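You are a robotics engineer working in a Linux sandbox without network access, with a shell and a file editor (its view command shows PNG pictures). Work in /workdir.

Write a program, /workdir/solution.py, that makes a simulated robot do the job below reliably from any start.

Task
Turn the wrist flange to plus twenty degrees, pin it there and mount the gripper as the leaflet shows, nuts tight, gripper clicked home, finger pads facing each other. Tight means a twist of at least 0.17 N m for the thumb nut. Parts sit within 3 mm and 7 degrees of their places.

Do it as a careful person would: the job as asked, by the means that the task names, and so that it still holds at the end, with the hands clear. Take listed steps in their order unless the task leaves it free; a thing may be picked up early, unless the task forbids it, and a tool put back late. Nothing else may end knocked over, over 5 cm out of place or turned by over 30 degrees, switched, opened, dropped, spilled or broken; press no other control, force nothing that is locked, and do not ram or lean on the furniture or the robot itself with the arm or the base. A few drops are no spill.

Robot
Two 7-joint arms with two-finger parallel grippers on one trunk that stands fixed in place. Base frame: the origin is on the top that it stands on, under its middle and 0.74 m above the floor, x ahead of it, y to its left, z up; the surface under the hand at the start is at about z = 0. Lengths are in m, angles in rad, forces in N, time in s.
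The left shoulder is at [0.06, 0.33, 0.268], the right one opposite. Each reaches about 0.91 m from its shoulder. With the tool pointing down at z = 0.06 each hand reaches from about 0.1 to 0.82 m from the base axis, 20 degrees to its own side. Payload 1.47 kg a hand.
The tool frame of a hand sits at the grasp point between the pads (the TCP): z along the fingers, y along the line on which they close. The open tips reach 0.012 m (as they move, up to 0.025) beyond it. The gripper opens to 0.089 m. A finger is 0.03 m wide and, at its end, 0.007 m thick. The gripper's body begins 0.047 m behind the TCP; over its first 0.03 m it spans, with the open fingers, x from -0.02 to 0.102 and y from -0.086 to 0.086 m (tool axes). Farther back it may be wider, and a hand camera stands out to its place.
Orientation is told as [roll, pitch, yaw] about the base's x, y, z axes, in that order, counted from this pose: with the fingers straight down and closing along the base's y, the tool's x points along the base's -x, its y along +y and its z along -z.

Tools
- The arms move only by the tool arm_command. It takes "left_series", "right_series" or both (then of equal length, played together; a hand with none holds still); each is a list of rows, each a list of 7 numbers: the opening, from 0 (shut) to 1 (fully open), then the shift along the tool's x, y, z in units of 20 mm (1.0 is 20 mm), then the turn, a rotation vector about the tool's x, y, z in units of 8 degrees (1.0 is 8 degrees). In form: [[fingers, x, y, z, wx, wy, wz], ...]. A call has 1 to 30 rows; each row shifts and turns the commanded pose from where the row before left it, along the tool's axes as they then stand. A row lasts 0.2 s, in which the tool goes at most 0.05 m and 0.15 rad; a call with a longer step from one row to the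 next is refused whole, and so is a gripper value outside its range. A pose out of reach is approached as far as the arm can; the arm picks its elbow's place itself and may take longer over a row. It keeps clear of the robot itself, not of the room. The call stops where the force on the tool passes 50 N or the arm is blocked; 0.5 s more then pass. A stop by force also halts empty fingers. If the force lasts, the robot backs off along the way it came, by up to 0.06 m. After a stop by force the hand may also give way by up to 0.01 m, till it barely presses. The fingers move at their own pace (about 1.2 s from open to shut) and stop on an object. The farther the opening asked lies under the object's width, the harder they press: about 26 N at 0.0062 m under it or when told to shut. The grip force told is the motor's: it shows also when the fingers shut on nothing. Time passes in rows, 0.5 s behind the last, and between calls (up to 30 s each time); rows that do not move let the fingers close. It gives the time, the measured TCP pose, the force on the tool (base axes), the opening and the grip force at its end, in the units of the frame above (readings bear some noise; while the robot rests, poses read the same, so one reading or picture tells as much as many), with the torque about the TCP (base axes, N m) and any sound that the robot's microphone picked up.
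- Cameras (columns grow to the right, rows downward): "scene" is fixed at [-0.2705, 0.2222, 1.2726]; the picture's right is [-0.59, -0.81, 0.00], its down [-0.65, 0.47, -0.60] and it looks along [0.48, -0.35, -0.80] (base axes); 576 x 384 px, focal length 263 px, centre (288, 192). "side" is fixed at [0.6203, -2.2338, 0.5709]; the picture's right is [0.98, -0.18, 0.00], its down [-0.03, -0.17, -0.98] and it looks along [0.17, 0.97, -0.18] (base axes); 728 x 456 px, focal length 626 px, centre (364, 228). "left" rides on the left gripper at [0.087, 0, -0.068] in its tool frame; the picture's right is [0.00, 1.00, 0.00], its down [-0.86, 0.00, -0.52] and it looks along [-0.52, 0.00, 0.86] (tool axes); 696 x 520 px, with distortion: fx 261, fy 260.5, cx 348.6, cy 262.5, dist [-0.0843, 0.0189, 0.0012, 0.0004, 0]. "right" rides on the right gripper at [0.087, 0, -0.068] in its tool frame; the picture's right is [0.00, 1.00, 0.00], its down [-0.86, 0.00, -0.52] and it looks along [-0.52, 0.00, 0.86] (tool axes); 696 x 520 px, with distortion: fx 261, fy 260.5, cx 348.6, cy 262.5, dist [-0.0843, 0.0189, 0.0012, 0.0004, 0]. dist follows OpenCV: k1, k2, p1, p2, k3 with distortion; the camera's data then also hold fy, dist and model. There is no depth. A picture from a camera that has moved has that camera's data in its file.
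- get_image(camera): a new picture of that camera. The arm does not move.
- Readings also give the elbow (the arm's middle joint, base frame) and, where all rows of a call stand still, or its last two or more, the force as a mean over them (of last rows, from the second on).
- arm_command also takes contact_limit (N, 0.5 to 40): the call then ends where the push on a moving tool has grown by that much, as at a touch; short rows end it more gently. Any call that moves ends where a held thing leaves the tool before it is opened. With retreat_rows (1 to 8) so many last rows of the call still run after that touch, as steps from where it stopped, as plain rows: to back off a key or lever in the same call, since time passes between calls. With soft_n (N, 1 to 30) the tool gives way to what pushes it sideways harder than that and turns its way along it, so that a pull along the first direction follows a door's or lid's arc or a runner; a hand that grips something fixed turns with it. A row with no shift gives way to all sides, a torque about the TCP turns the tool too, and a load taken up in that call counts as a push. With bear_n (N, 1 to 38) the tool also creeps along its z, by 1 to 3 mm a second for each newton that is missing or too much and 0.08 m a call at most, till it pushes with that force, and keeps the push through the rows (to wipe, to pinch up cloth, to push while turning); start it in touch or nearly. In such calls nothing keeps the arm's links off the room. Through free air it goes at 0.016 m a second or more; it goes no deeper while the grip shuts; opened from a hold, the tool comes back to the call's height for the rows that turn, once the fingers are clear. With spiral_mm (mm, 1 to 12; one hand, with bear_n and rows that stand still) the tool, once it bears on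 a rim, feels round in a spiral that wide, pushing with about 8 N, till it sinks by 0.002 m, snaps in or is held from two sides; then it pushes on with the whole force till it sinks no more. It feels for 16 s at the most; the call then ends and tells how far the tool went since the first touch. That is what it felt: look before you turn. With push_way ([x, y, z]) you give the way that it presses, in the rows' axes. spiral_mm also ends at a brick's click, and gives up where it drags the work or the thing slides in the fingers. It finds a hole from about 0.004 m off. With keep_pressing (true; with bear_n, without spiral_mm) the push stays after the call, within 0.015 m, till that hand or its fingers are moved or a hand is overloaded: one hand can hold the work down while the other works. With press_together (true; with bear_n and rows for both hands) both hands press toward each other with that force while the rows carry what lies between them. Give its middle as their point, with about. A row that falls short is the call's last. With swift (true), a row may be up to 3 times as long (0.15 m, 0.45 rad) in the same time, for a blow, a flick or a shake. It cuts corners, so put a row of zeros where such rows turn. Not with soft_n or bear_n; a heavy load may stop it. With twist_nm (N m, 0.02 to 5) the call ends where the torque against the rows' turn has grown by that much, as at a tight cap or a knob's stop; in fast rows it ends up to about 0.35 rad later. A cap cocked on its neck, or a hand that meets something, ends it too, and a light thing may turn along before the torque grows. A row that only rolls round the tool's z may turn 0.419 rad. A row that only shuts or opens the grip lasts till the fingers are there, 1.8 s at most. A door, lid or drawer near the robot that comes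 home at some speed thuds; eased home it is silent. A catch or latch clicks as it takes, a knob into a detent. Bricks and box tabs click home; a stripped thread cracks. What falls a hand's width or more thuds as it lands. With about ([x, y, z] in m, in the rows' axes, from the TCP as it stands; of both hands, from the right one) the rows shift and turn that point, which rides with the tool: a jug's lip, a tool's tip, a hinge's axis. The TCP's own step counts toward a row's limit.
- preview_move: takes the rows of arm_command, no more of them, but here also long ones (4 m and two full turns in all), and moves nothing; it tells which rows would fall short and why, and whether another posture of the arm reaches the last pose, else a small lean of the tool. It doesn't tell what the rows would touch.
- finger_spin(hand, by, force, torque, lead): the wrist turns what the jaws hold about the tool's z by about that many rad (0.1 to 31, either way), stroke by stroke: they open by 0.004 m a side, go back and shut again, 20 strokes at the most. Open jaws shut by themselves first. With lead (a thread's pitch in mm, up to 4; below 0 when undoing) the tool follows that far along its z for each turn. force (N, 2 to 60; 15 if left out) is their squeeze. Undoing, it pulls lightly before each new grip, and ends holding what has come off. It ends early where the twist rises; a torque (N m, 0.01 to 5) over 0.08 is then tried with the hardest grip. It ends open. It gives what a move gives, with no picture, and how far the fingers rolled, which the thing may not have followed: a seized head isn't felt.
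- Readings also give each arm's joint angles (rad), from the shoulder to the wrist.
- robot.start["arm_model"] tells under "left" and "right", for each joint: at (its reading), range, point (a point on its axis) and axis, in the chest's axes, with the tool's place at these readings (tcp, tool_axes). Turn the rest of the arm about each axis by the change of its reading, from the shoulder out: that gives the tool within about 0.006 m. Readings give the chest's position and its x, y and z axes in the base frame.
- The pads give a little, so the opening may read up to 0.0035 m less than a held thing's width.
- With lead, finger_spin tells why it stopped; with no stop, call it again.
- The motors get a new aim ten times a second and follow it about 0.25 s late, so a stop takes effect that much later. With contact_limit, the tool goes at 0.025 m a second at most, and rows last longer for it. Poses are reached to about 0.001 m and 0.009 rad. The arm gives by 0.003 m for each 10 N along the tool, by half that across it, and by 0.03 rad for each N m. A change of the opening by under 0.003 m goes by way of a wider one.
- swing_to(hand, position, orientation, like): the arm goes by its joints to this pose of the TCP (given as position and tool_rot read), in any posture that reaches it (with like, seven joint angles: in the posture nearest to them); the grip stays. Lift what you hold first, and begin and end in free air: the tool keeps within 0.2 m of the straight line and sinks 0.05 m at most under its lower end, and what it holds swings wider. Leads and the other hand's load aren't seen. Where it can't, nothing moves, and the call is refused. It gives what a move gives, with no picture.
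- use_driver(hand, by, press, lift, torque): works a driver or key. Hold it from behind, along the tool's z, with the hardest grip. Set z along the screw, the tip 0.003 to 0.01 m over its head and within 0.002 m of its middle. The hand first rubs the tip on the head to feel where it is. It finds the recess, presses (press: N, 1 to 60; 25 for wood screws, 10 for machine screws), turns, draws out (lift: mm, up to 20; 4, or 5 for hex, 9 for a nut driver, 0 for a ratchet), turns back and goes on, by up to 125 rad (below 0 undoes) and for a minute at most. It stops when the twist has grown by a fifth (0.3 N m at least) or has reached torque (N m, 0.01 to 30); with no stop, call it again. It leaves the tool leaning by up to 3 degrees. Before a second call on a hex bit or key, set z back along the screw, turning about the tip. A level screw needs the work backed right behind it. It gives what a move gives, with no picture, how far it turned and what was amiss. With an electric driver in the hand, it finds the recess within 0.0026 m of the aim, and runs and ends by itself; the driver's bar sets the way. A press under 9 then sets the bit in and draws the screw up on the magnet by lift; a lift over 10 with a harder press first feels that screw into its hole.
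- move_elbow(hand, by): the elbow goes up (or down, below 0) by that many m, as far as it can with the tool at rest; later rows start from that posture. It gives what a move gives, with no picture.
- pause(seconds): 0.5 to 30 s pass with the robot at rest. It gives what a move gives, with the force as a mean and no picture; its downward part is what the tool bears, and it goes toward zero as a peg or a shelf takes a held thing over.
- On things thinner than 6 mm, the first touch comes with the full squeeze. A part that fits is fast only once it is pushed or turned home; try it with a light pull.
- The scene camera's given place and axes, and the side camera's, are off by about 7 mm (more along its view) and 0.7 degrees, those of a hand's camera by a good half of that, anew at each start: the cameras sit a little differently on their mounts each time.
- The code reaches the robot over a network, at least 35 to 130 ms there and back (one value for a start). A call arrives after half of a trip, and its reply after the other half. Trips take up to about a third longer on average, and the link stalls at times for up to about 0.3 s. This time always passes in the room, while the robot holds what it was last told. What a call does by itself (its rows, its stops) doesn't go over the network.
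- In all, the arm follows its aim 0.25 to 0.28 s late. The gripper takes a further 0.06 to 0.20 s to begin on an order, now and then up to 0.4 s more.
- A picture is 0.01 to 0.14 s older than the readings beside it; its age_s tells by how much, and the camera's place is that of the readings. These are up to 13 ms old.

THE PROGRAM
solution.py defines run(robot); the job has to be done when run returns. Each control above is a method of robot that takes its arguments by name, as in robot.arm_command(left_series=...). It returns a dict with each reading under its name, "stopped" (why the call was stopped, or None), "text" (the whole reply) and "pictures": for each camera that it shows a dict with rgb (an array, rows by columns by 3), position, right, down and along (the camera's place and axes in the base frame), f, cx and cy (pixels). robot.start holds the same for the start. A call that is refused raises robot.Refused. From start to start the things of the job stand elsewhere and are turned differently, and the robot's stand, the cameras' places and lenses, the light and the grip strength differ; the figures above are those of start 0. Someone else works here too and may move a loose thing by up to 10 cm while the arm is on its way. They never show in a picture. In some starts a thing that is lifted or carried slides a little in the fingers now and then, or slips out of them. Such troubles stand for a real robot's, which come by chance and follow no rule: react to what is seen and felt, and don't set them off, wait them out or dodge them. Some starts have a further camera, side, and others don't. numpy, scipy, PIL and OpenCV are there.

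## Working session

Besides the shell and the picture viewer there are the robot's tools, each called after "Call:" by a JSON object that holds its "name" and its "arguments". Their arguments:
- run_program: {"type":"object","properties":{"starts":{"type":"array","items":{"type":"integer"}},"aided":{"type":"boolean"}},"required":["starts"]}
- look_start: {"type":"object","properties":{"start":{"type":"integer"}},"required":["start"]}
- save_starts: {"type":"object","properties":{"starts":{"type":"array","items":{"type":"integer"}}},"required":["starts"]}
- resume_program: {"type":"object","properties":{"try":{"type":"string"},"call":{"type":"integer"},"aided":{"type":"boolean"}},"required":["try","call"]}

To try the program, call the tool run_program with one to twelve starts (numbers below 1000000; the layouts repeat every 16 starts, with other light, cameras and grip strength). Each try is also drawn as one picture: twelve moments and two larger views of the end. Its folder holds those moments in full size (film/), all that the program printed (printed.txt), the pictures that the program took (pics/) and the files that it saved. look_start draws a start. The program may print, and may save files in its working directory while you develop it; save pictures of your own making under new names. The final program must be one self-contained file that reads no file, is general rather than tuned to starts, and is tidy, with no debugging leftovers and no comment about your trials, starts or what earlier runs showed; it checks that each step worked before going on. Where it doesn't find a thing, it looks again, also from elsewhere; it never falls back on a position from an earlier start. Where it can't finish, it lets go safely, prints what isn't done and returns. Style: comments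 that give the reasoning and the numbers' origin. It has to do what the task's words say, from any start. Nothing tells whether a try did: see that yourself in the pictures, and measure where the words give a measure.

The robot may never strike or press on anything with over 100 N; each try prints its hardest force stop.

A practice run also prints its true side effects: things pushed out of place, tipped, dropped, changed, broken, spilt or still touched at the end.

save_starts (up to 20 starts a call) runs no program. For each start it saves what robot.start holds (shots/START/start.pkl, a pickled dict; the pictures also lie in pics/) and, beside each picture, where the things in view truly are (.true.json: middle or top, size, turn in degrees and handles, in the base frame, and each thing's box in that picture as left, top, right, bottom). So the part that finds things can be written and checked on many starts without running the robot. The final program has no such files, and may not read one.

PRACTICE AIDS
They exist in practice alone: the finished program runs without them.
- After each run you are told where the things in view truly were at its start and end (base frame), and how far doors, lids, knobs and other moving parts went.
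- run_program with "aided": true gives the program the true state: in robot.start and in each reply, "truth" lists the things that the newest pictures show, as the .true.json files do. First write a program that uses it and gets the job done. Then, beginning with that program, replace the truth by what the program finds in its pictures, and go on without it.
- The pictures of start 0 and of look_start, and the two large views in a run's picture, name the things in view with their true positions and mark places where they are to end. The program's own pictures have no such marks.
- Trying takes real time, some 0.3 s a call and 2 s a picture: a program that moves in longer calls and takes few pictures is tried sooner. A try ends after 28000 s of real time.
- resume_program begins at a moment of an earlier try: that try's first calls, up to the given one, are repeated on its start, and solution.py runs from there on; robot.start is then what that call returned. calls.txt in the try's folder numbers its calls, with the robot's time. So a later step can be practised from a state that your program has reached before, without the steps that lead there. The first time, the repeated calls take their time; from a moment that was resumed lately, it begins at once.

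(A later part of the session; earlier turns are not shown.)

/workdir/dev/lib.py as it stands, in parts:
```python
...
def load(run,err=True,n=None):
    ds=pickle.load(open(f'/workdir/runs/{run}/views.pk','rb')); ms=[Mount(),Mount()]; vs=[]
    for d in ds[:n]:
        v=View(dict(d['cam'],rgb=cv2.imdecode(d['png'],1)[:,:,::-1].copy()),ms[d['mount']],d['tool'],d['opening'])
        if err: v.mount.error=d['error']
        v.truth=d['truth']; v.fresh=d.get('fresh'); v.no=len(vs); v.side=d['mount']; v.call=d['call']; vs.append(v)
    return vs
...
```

Call:
{"name": "run_program", "arguments": {"starts": [91,92,93,94,95,96,97,98,99,100], "aided": false}}

```text
start 91: the program ran to its end; ended at 876 s after 293 calls; force stops 0; side effects: none; picture: runs/047_start91/film.png
truly, at the start (base frame, m): index pin middle [0.36, 0.186, 0.024], turned 161.0 degrees; dowel middle [0.22, 0.039, 0.033], turned -66.0 degrees; adapter plate middle [0.311, 0.091, 0.011], turned 73.0 degrees; gripper finger middle [0.264, -0.422, 0.024], turned -140.0 degrees; gripper finger middle [0.122, -0.031, 0.024], turned 44.0 degrees; thumb nut middle [0.405, -0.066, 0.01], turned -66.0 degrees; thumb nut middle [0.311, -0.422, 0.01], turned -118.0 degrees; air gripper middle [0.289, -0.275, 0.03], turned -124.0 degrees; wrist flange middle [0.227, -0.09, 0.102], turned to -0.0 degrees (shut -45.0, open 45.0); pin block middle [0.211, 0.057, 0.015], turned -66.0 degrees; leaflet middle [0.545, -0.1, 0.133], turned -89.0 degrees
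truly, at the end (base frame, m): index pin middle [0.177, -0.109, 0.109], turned 125.0 degrees; adapter plate middle [0.23, -0.09, 0.12], turned -70.0 degrees; gripper finger middle [0.216, -0.096, 0.195], turned -69.0 degrees; gripper finger middle [0.245, -0.085, 0.195], turned 113.0 degrees; thumb nut middle [0.219, -0.059, 0.13], turned -48.0 degrees; thumb nut middle [0.241, -0.121, 0.13], turned -46.0 degrees; air gripper middle [0.23, -0.09, 0.151], turned -69.0 degrees
truly, parts that move: wrist flange turns from -45 (shut) to 45 (open) degrees: -0 at the start, -0 to 20.6 on the way, 20.4 at the end
Setback: the gripper finger had to be set down for another grip.
The gripper is mounted.

start 92: the program ran to its end; ended at 927 s after 315 calls; force stops 0; side effects: none; picture: runs/047_start92/film.png
truly, at the start (base frame, m): index pin middle [0.142, 0.04, 0.024], turned 70.0 degrees; dowel middle [0.286, 0.131, 0.033], turned -63.0 degrees; adapter plate middle [0.171, 0.3, 0.011], turned -87.0 degrees; gripper finger middle [0.236, -0.155, 0.024], turned 107.0 degrees; gripper finger middle [0.17, -0.297, 0.024], turned -129.0 degrees; thumb nut middle [0.227, -0.357, 0.01], turned 108.0 degrees; thumb nut middle [0.306, -0.26, 0.01], turned -68.0 degrees; air gripper middle [0.419, -0.133, 0.03], turned 101.0 degrees; wrist flange middle [0.277, 0.01, 0.102], turned to -0.0 degrees (shut -45.0, open 45.0); leaflet middle [0.576, 0.097, 0.133], turned -93.0 degrees; pin block middle [0.277, 0.149, 0.015], turned -63.0 degrees
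truly, at the end (base frame, m): index pin middle [0.227, -0.009, 0.109], turned -17.0 degrees; dowel middle [0.293, 0.015, 0.11], turned -76.0 degrees; adapter plate middle [0.281, 0.01, 0.12], turned -70.0 degrees; gripper finger middle [0.295, 0.015, 0.195], turned 110.0 degrees; gripper finger middle [0.266, 0.005, 0.195], turned -70.0 degrees; thumb nut middle [0.269, 0.041, 0.13], turned -159.0 degrees; thumb nut middle [0.291, -0.021, 0.13], turned -10.0 degrees; air gripper middle [0.281, 0.01, 0.151], turned 110.0 degrees
truly, parts that move: wrist flange turns from -45 (shut) to 45 (open) degrees: -0 at the start, -0.5 to 20.6 on the way, 19.7 at the end
Setback: the adapter plate had to be set down for another grip.
Setback: the gripper finger had to be set down for another grip.
The gripper is mounted.

start 93: the program ran to its end; ended at 1105 s after 348 calls; force stops 0; side effects: none; picture: runs/047_start93/film.png
truly, at the start (base frame, m): index pin middle [0.264, 0.091, 0.024], turned -72.0 degrees; adapter plate middle [0.346, 0.145, 0.011], turned -170.0 degrees; gripper finger middle [0.322, -0.379, 0.024], turned -130.0 degrees; gripper finger middle [0.298, -0.304, 0.024], turned 152.0 degrees; thumb nut middle [0.087, -0.084, 0.01], turned 19.0 degrees; thumb nut middle [0.25, -0.418, 0.01], turned -101.0 degrees; air gripper middle [0.397, -0.01, 0.03], turned 164.0 degrees; wrist flange middle [0.277, -0.04, 0.102], turned to -0.0 degrees (shut -45.0, open 45.0); leaflet middle [0.543, -0.157, 0.133], turned -88.0 degrees
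truly, at the end (base frame, m): index pin middle [0.227, -0.059, 0.109], turned -146.0 degrees; adapter plate middle [0.28, -0.039, 0.12], turned -70.0 degrees; gripper finger middle [0.265, -0.045, 0.195], turned -70.0 degrees; gripper finger middle [0.295, -0.034, 0.195], turned 110.0 degrees; thumb nut middle [0.269, -0.009, 0.13], turned 63.0 degrees; thumb nut middle [0.291, -0.071, 0.13], turned -15.0 degrees; air gripper middle [0.28, -0.039, 0.151], turned 110.0 degrees
truly, parts that move: wrist flange turns from -45 (shut) to 45 (open) degrees: -0 at the start, -0.7 to 20.7 on the way, 19.7 at the end
Setback: the right arm did not get through (stopped in row 15 (right hand): the held thing left the tool; the commanded pose is now the measured one).
Setback: the left arm did not get through (stopped in row 19 (left hand): the held thing left the tool; the commanded pose is now the measured one).
The gripper is mounted.

start 94: the program ran to its end; ended at 845 s after 267 calls; force stops 0; side effects: none; picture: runs/047_start94/film.png
truly, at the start (base frame, m): dowel middle [0.228, 0.11, 0.033], turned -91.0 degrees; adapter plate middle [0.244, 0.234, 0.011], turned 38.0 degrees; gripper finger middle [0.34, -0.189, 0.024], turned 99.0 degrees; gripper finger middle [0.331, -0.115, 0.024], turned 147.0 degrees; thumb nut middle [0.33, -0.024, 0.01], turned 92.0 degrees; thumb nut middle [0.265, -0.351, 0.01], turned -68.0 degrees; air gripper middle [0.314, -0.276, 0.03], turned 45.0 degrees; leaflet middle [0.528, 0.018, 0.133], turned -92.0 degrees; wrist flange middle [0.227, -0.04, 0.102], turned to -0.0 degrees (shut -45.0, open 45.0); pin block middle [0.229, 0.13, 0.015], turned -91.0 degrees
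truly, at the end (base frame, m): index pin middle [0.177, -0.059, 0.109], turned 96.0 degrees; dowel middle [0.243, -0.035, 0.11], turned -110.0 degrees; adapter plate middle [0.231, -0.04, 0.12], turned -70.0 degrees; gripper finger middle [0.245, -0.035, 0.195], turned 110.0 degrees; gripper finger middle [0.216, -0.046, 0.195], turned -70.0 degrees; thumb nut middle [0.219, -0.009, 0.13], turned 38.0 degrees; thumb nut middle [0.241, -0.071, 0.13], turned -9.0 degrees; air gripper middle [0.231, -0.04, 0.151], turned 110.0 degrees
truly, parts that move: wrist flange turns from -45 (shut) to 45 (open) degrees: -0 at the start, -0 to 20.7 on the way, 20 at the end
The gripper is mounted.

start 95: the program ran to its end; ended at 1147 s after 419 calls; force stops 0; side effects: none; picture: runs/047_start95/film.png
truly, at the start (base frame, m): index pin middle [0.243, 0.003, 0.024], turned -77.0 degrees; dowel middle [0.297, 0.257, 0.033], turned -93.0 degrees; adapter plate middle [0.416, 0.148, 0.011], turned 90.0 degrees; gripper finger middle [0.356, 0.139, 0.024], turned -67.0 degrees; gripper finger middle [0.298, -0.098, 0.024], turned 100.0 degrees; thumb nut middle [0.238, -0.193, 0.01], turned -149.0 degrees; thumb nut middle [0.133, -0.145, 0.01], turned 154.0 degrees; air gripper middle [0.399, 0.037, 0.03], turned 175.0 degrees; wrist flange middle [0.277, 0.11, 0.102], turned to -0.0 degrees (shut -45.0, open 45.0); leaflet middle [0.566, 0.209, 0.133], turned -91.0 degrees; pin block middle [0.298, 0.277, 0.015], turned -93.0 degrees
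truly, at the end (base frame, m): index pin middle [0.227, 0.091, 0.109], turned -51.0 degrees; adapter plate middle [0.28, 0.11, 0.12], turned -71.0 degrees; gripper finger middle [0.265, 0.105, 0.195], turned -71.0 degrees; gripper finger middle [0.295, 0.115, 0.195], turned 110.0 degrees; thumb nut middle [0.291, 0.079, 0.13], turned -48.0 degrees; thumb nut middle [0.269, 0.141, 0.13], turned -175.0 degrees; air gripper middle [0.28, 0.11, 0.151], turned 109.0 degrees
truly, parts that move: wrist flange turns from -45 (shut) to 45 (open) degrees: -0 at the start, -0 to 21.6 on the way, 19.3 at the end
Setback: the left arm did not get through (stopped in row 12 (left hand): the held thing left the tool; the commanded pose is now the measured one).
Setback: the thumb nut has moved.
Setback: the right arm did not get through (stopped in row 14 (right hand): the held thing left the tool; the commanded pose is now the measured one).
Setback: the thumb nut had to be set down for another grip.
The gripper is mounted.

start 96: the program ran to its end; ended at 974 s after 322 calls; force stops 0; side effects: none; picture: runs/047_start96/film.png
truly, at the start (base frame, m): index pin middle [0.337, 0.138, 0.024], turned -129.0 degrees; dowel middle [0.27, 0.165, 0.033], turned -109.0 degrees; adapter plate middle [0.095, 0.183, 0.011], turned -6.0 degrees; gripper finger middle [0.193, 0.107, 0.024], turned -105.0 degrees; gripper finger middle [0.318, -0.193, 0.024], turned -137.0 degrees; thumb nut middle [0.371, 0.025, 0.01], turned -166.0 degrees; thumb nut middle [0.209, -0.111, 0.01], turned 178.0 degrees; air gripper middle [0.378, -0.239, 0.03], turned 79.0 degrees; leaflet middle [0.507, 0.078, 0.133], turned -93.0 degrees; wrist flange middle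 [0.277, 0.01, 0.102], turned to -0.0 degrees (shut -45.0, open 45.0); pin block middle [0.276, 0.183, 0.015], turned -109.0 degrees
truly, at the end (base frame, m): index pin middle [0.227, -0.009, 0.109], turned -144.0 degrees; adapter plate middle [0.28, 0.01, 0.12], turned -70.0 degrees; gripper finger middle [0.295, 0.016, 0.195], turned 110.0 degrees; gripper finger middle [0.266, 0.005, 0.195], turned -70.0 degrees; thumb nut middle [0.291, -0.021, 0.13], turned 117.0 degrees; thumb nut middle [0.269, 0.041, 0.13], turned 179.0 degrees; air gripper middle [0.28, 0.01, 0.151], turned 110.0 degrees
truly, parts that move: wrist flange turns from -45 (shut) to 45 (open) degrees: -0 at the start, -0.8 to 20.6 on the way, 20 at the end
Setback: the thumb nut has moved.
The gripper is mounted.

start 97: the program ran to its end; ended at 1117 s after 376 calls; force stops 0; side effects: none; picture: runs/047_start97/film.png
truly, at the start (base frame, m): index pin middle [0.342, -0.041, 0.024], turned -143.0 degrees; dowel middle [0.266, 0.218, 0.033], turned -96.0 degrees; adapter plate middle [0.37, 0.225, 0.011], turned 168.0 degrees; gripper finger middle [0.34, -0.254, 0.024], turned -37.0 degrees; gripper finger middle [0.099, -0.058, 0.024], turned 134.0 degrees; thumb nut middle [0.359, -0.132, 0.01], turned 79.0 degrees; thumb nut middle [0.099, 0.015, 0.01], turned 83.0 degrees; air gripper middle [0.233, -0.079, 0.03], turned -99.0 degrees; wrist flange middle [0.227, 0.06, 0.102], turned to -0.0 degrees (shut -45.0, open 45.0); leaflet middle [0.546, 0.019, 0.133], turned -90.0 degrees; pin block middle [0.268, 0.238, 0.015], turned -96.0 degrees
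truly, at the end (base frame, m): index pin middle [0.177, 0.041, 0.109], turned -174.0 degrees; dowel middle [0.243, 0.065, 0.11], turned -130.0 degrees; adapter plate middle [0.231, 0.06, 0.12], turned -69.0 degrees; gripper finger middle [0.216, 0.054, 0.195], turned -70.0 degrees; gripper finger middle [0.245, 0.065, 0.195], turned 111.0 degrees; thumb nut middle [0.242, 0.029, 0.13], turned 113.0 degrees; thumb nut middle [0.219, 0.091, 0.13], turned -18.0 degrees; air gripper middle [0.231, 0.06, 0.151], turned -69.0 degrees
truly, parts that move: wrist flange turns from -45 (shut) to 45 (open) degrees: -0 at the start, -0 to 21.4 on the way, 20.4 at the end
Setback: the adapter plate has moved.
Setback: the left arm did not get through (stopped in row 2 (left hand): the held thing left the tool; the commanded pose is now the measured one).
Setback: the gripper finger had to be set down for another grip.
The gripper is mounted.

start 98: the program ran to its end; ended at 1021 s after 352 calls; force stops 0; side effects: none; picture: runs/047_start98/film.png
truly, at the start (base frame, m): index pin middle [0.278, -0.03, 0.024], turned -15.0 degrees; dowel middle [0.344, 0.259, 0.033], turned -119.0 degrees; adapter plate middle [0.425, 0.123, 0.011], turned 116.0 degrees; gripper finger middle [0.201, -0.156, 0.024], turned -41.0 degrees; gripper finger middle [0.216, -0.044, 0.024], turned 11.0 degrees; thumb nut middle [0.295, -0.183, 0.01], turned 71.0 degrees; thumb nut middle [0.22, 0.005, 0.01], turned 136.0 degrees; air gripper middle [0.268, -0.275, 0.03], turned -64.0 degrees; wrist flange middle [0.277, 0.11, 0.102], turned to -0.0 degrees (shut -45.0, open 45.0); leaflet middle [0.595, 0.148, 0.133], turned -90.0 degrees; pin block middle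 [0.353, 0.276, 0.015], turned -119.0 degrees
truly, at the end (base frame, m): index pin middle [0.227, 0.091, 0.109], turned -24.0 degrees; adapter plate middle [0.28, 0.11, 0.12], turned -71.0 degrees; gripper finger middle [0.265, 0.105, 0.195], turned -70.0 degrees; gripper finger middle [0.295, 0.115, 0.195], turned 110.0 degrees; thumb nut middle [0.291, 0.079, 0.13], turned 109.0 degrees; thumb nut middle [0.269, 0.141, 0.13], turned 152.0 degrees; air gripper middle [0.28, 0.11, 0.151], turned 109.0 degrees
truly, parts that move: wrist flange turns from -45 (shut) to 45 (open) degrees: -0 at the start, -0 to 20.8 on the way, 19.4 at the end
Setback: the left arm did not get through (stopped in row 20 (left hand): the held thing left the tool; the commanded pose is now the measured one).
Setback: the right arm did not get through (stopped in row 16 (right hand): the held thing left the tool; the commanded pose is now the measured one).
The gripper is mounted.

start 99: the program ran to its end; ended at 815 s after 263 calls; force stops 0; side effects: none; picture: runs/047_start99/film.png
truly, at the start (base frame, m): index pin middle [0.135, 0.218, 0.024], turned -48.0 degrees; dowel middle [0.306, 0.167, 0.033], turned -105.0 degrees; adapter plate middle [0.086, 0.082, 0.011], turned -74.0 degrees; gripper finger middle [0.168, -0.237, 0.024], turned 173.0 degrees; gripper finger middle [0.391, -0.201, 0.024], turned 167.0 degrees; thumb nut middle [0.325, -0.056, 0.01], turned 167.0 degrees; thumb nut middle [0.118, -0.209, 0.01], turned -132.0 degrees; air gripper middle [0.252, -0.225, 0.03], turned -173.0 degrees; wrist flange middle [0.227, 0.01, 0.102], turned to -0.0 degrees (shut -45.0, open 45.0); leaflet middle [0.531, 0.144, 0.133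], turned -99.0 degrees; pin block middle [0.311, 0.186, 0.015], turned -105.0 degrees
truly, at the end (base frame, m): index pin middle [0.177, -0.009, 0.109], turned -144.0 degrees; dowel middle [0.243, 0.015, 0.11], turned -127.0 degrees; adapter plate middle [0.229, 0.01, 0.12], turned -70.0 degrees; gripper finger middle [0.215, 0.004, 0.195], turned -69.0 degrees; gripper finger middle [0.244, 0.015, 0.195], turned 111.0 degrees; thumb nut middle [0.242, -0.021, 0.13], turned -128.0 degrees; thumb nut middle [0.218, 0.041, 0.13], turned 82.0 degrees; air gripper middle [0.229, 0.01, 0.151], turned -70.0 degrees
truly, parts that move: wrist flange turns from -45 (shut) to 45 (open) degrees: -0 at the start, -0 to 21.2 on the way, 20.5 at the end
The gripper is mounted.

start 100: the program ran to its end; ended at 830 s after 269 calls; force stops 0; side effects: none; picture: runs/047_start100/film.png
truly, at the start (base frame, m): index pin middle [0.367, 0.164, 0.024], turned 81.0 degrees; adapter plate middle [0.282, 0.2, 0.011], turned 2.0 degrees; gripper finger middle [0.255, -0.08, 0.024], turned -33.0 degrees; gripper finger middle [0.283, -0.154, 0.024], turned -171.0 degrees; thumb nut middle [0.066, 0.173, 0.01], turned 36.0 degrees; thumb nut middle [0.315, -0.064, 0.01], turned -176.0 degrees; air gripper middle [0.377, 0.026, 0.03], turned 29.0 degrees; leaflet middle [0.538, 0.014, 0.133], turned -89.0 degrees; wrist flange middle [0.227, 0.01, 0.102], turned to -0.0 degrees (shut -45.0, open 45.0); pin block middle [0.1, 0.071, 0.015], turned -124.0 degrees
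truly, at the end (base frame, m): index pin middle [0.177, -0.009, 0.109], turned 37.0 degrees; adapter plate middle [0.229, 0.01, 0.12], turned -70.0 degrees; gripper finger middle [0.244, 0.016, 0.195], turned 111.0 degrees; gripper finger middle [0.215, 0.004, 0.195], turned -69.0 degrees; thumb nut middle [0.219, 0.041, 0.13], turned 41.0 degrees; thumb nut middle [0.241, -0.021, 0.13], turned -105.0 degrees; air gripper middle [0.229, 0.01, 0.151], turned -69.0 degrees
truly, parts that move: wrist flange turns from -45 (shut) to 45 (open) degrees: -0 at the start, -0.5 to 20.5 on the way, 20.1 at the end
The gripper is mounted.
```

```bash
cd /workdir; ls runs/047_start91 runs/047_start91/film; grep -n 'finger_spin' runs/047_start91/calls.txt | cut -c1-260; tail -5 runs/047_start91/calls.txt | cut -c1-200; for s in 91 92 93 94 95 96 97 98 99 100; do echo -n "$s spins: "; grep 'finger_spin' runs/047_start$s/calls.txt | awk '{printf "%s@%s ",$1,$2}'; echo; done; cmp solution.py /tmp/solution_047.py && echo same
```

```text
runs/047_start91:
calls.txt
film
film.png
pics
printed.txt
solution.py

runs/047_start91/film:
00_0s.png
01_28s.png
02_62s.png
03_99s.png
04_129s.png
05_166s.png
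06_201s.png
07_254s.png
08_384s.png
09_548s.png
10_723s.png
11_876s.png
145:145 333.3 s finger_spin
147:147 383.9 s finger_spin
149:149 434.5 s finger_spin
151:151 456.8 s finger_spin
181:181 547.8 s finger_spin
183:183 598.1 s finger_spin
185:185 650.0 s finger_spin
187:187 674.5 s finger_spin
289 864.4 s get_image
290 868.2 s arm_command
291 868.3 s get_image
292 869.3 s arm_command
293 875.5 s arm_command
91 spins: 145@333.3 147@383.9 149@434.5 151@456.8 181@547.8 183@598.1 185@650.0 187@674.5 
92 spins: 170@366.0 172@417.6 174@469.6 176@525.5 205@624.0 207@676.0 209@719.7 211@744.6 
93 spins: 226@533.9 228@586.0 230@638.4 232@691.7 263@799.7 265@851.9 267@903.8 269@953.2 
94 spins: 144@324.1 146@374.8 148@425.6 150@452.4 182@557.3 184@609.3 186@661.3 188@710.7 
95 spins: 261@556.1 263@608.8 265@660.7 267@675.2 335@877.7 337@929.2 339@980.2 341@1003.7 
96 spins: 141@321.5 143@373.6 145@424.4 147@440.4 213@620.2 215@672.4 217@723.7 219@749.0 
97 spins: 183@427.9 185@479.4 187@531.1 189@556.0 264@781.2 266@833.5 268@886.2 270@902.9 
98 spins: 189@445.8 191@497.8 193@550.1 195@566.4 225@658.9 227@709.9 229@760.6 231@784.4 
99 spins: 144@314.0 146@365.8 148@417.6 150@462.3 181@561.2 183@612.8 185@663.9 187@685.8 
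100 spins: 144@321.3 146@373.5 148@425.4 150@450.1 180@553.5 182@606.0 184@657.4 186@674.6 
same
```

View /workdir/runs/047_start95/film.png

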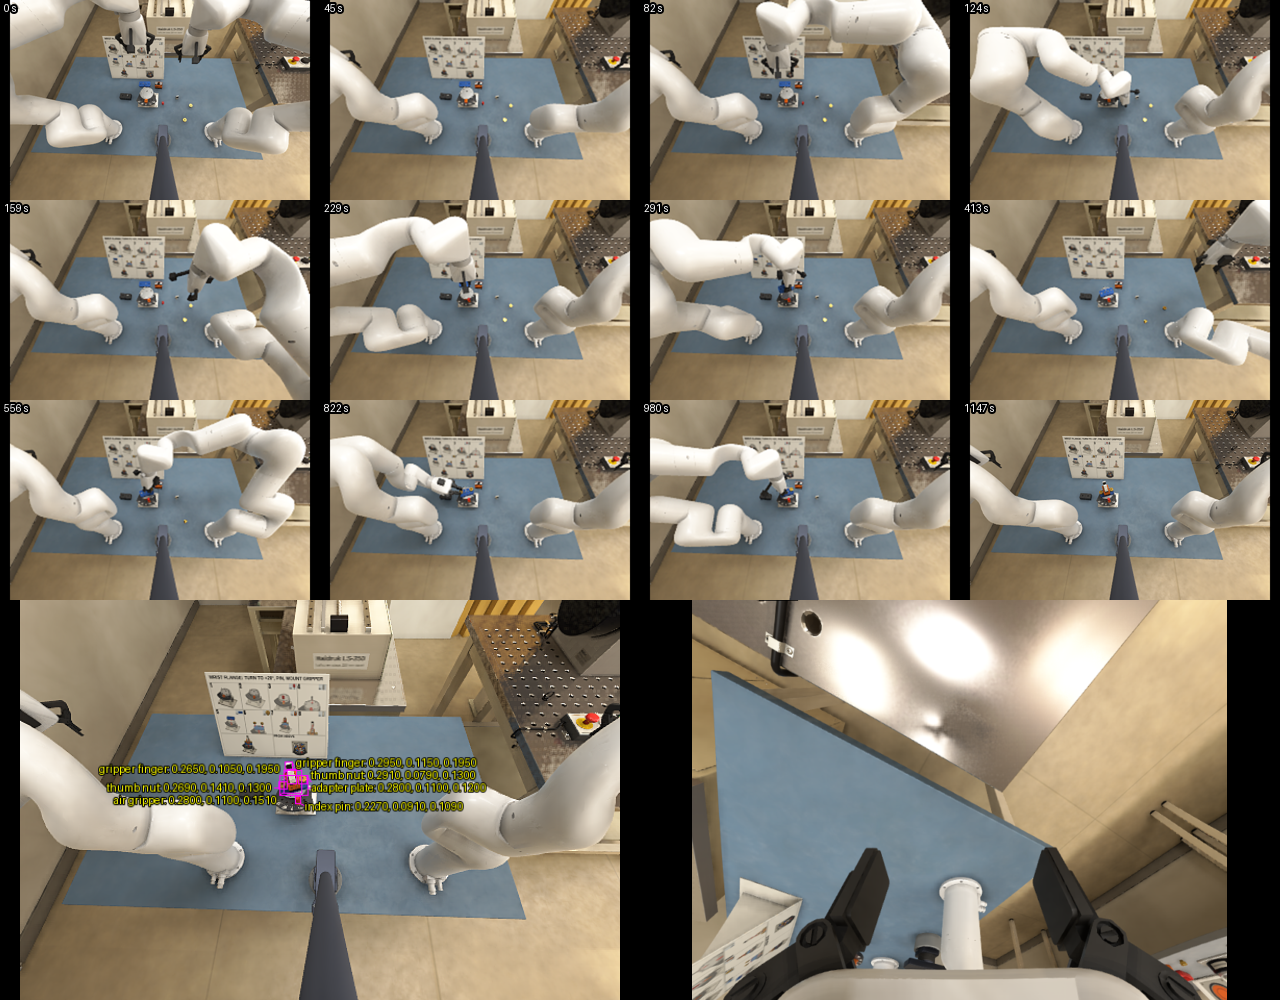

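```bash
cd /workdir; ls runs/047_start91/pics | tail -6; cat > /tmp/mont.py <<'E'
import glob,json,re,cv2,numpy as np
piv={91:(.23,-.09),92:(.28,.01),93:(.28,-.04),94:(.23,-.04),95:(.28,.11),96:(.28,.01),97:(.23,.06),98:(.28,.11),99:(.23,.01),100:(.23,.01)}
def crop(f,P,half):
    c=json.load(open(f[:-4]+'.json')); c=c.get('camera',c) if isinstance(c.get('camera'),dict) else c
    d=np.array(P)-c['position']; x,y,z=d@c['right'],d@c['down'],d@c['along']
    u,v=c['cx']+c['f']*x/z,c['cy']+c['f']*y/z; r=c['f']*half/z
    im=cv2.imread(f); s=125/r
    return cv2.warpAffine(im,np.array([[s,0,125-s*u],[0,s,125-s*v]]),(250,250),flags=cv2.INTER_CUBIC)
rows=[[],[],[],[]]
for i,(s,p) in enumerate(piv.items()):
    d=f'runs/047_start{s}'; calls=[l.split() for l in open(d+'/calls.txt') if l[0].isdigit()]
    pics=[f for f in sorted(glob.glob(d+'/pics/*.png')) if not f.split('/')[-1].startswith('000')]
    imgs=[int(c[0]) for c in calls if c[3]=='get_image']; sp=[int(c[0]) for c in calls if c[3]=='finger_spin']
    k=[j for j,n in enumerate(imgs) if n>sp[3]][0]
    print(s,len(pics),len(imgs))
    a=crop(pics[k],(*p,.121),.06); b=crop(pics[-1],(*p,.175),.07)
    for im in (a,b): cv2.putText(im,str(s),(4,18),0,.6,(0,255,255),2)
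    rows[2*(i//5)].append(a); rows[2*(i//5)+1].append(b)
cv2.imwrite('v/final_047.png',np.vstack([np.hstack(r) for r in rows]))
E
python3 /tmp/mont.py
```

```text
317_left.json
317_left.png
331_left.json
331_left.png
333_left.json
333_left.png
91 57 57
92 62 62
93 78 78
94 52 52
95 96 96
96 65 65
97 83 83
98 78 78
99 52 52
100 52 52
```

View /workdir/v/final_047.png

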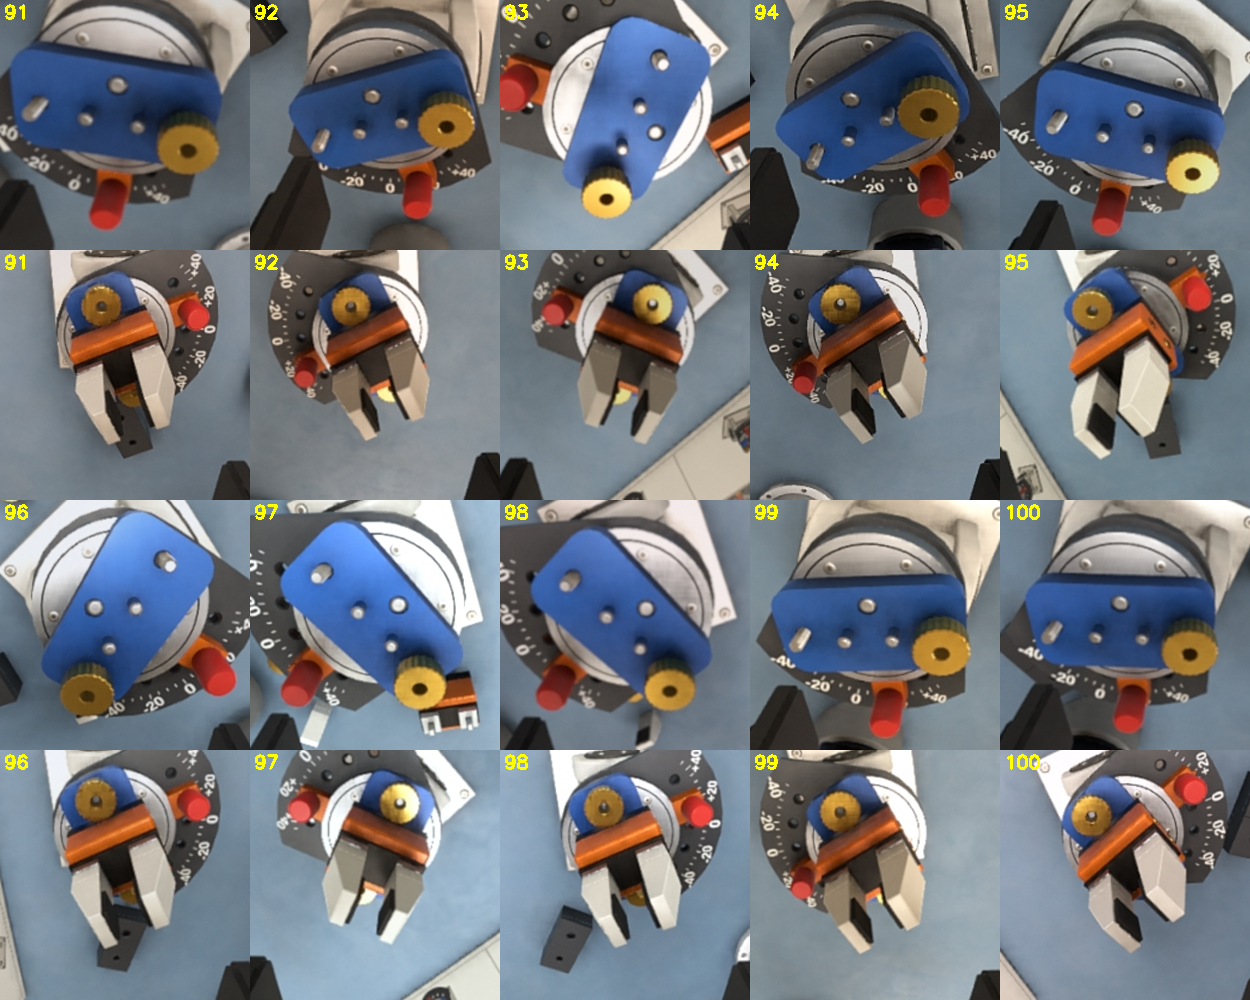

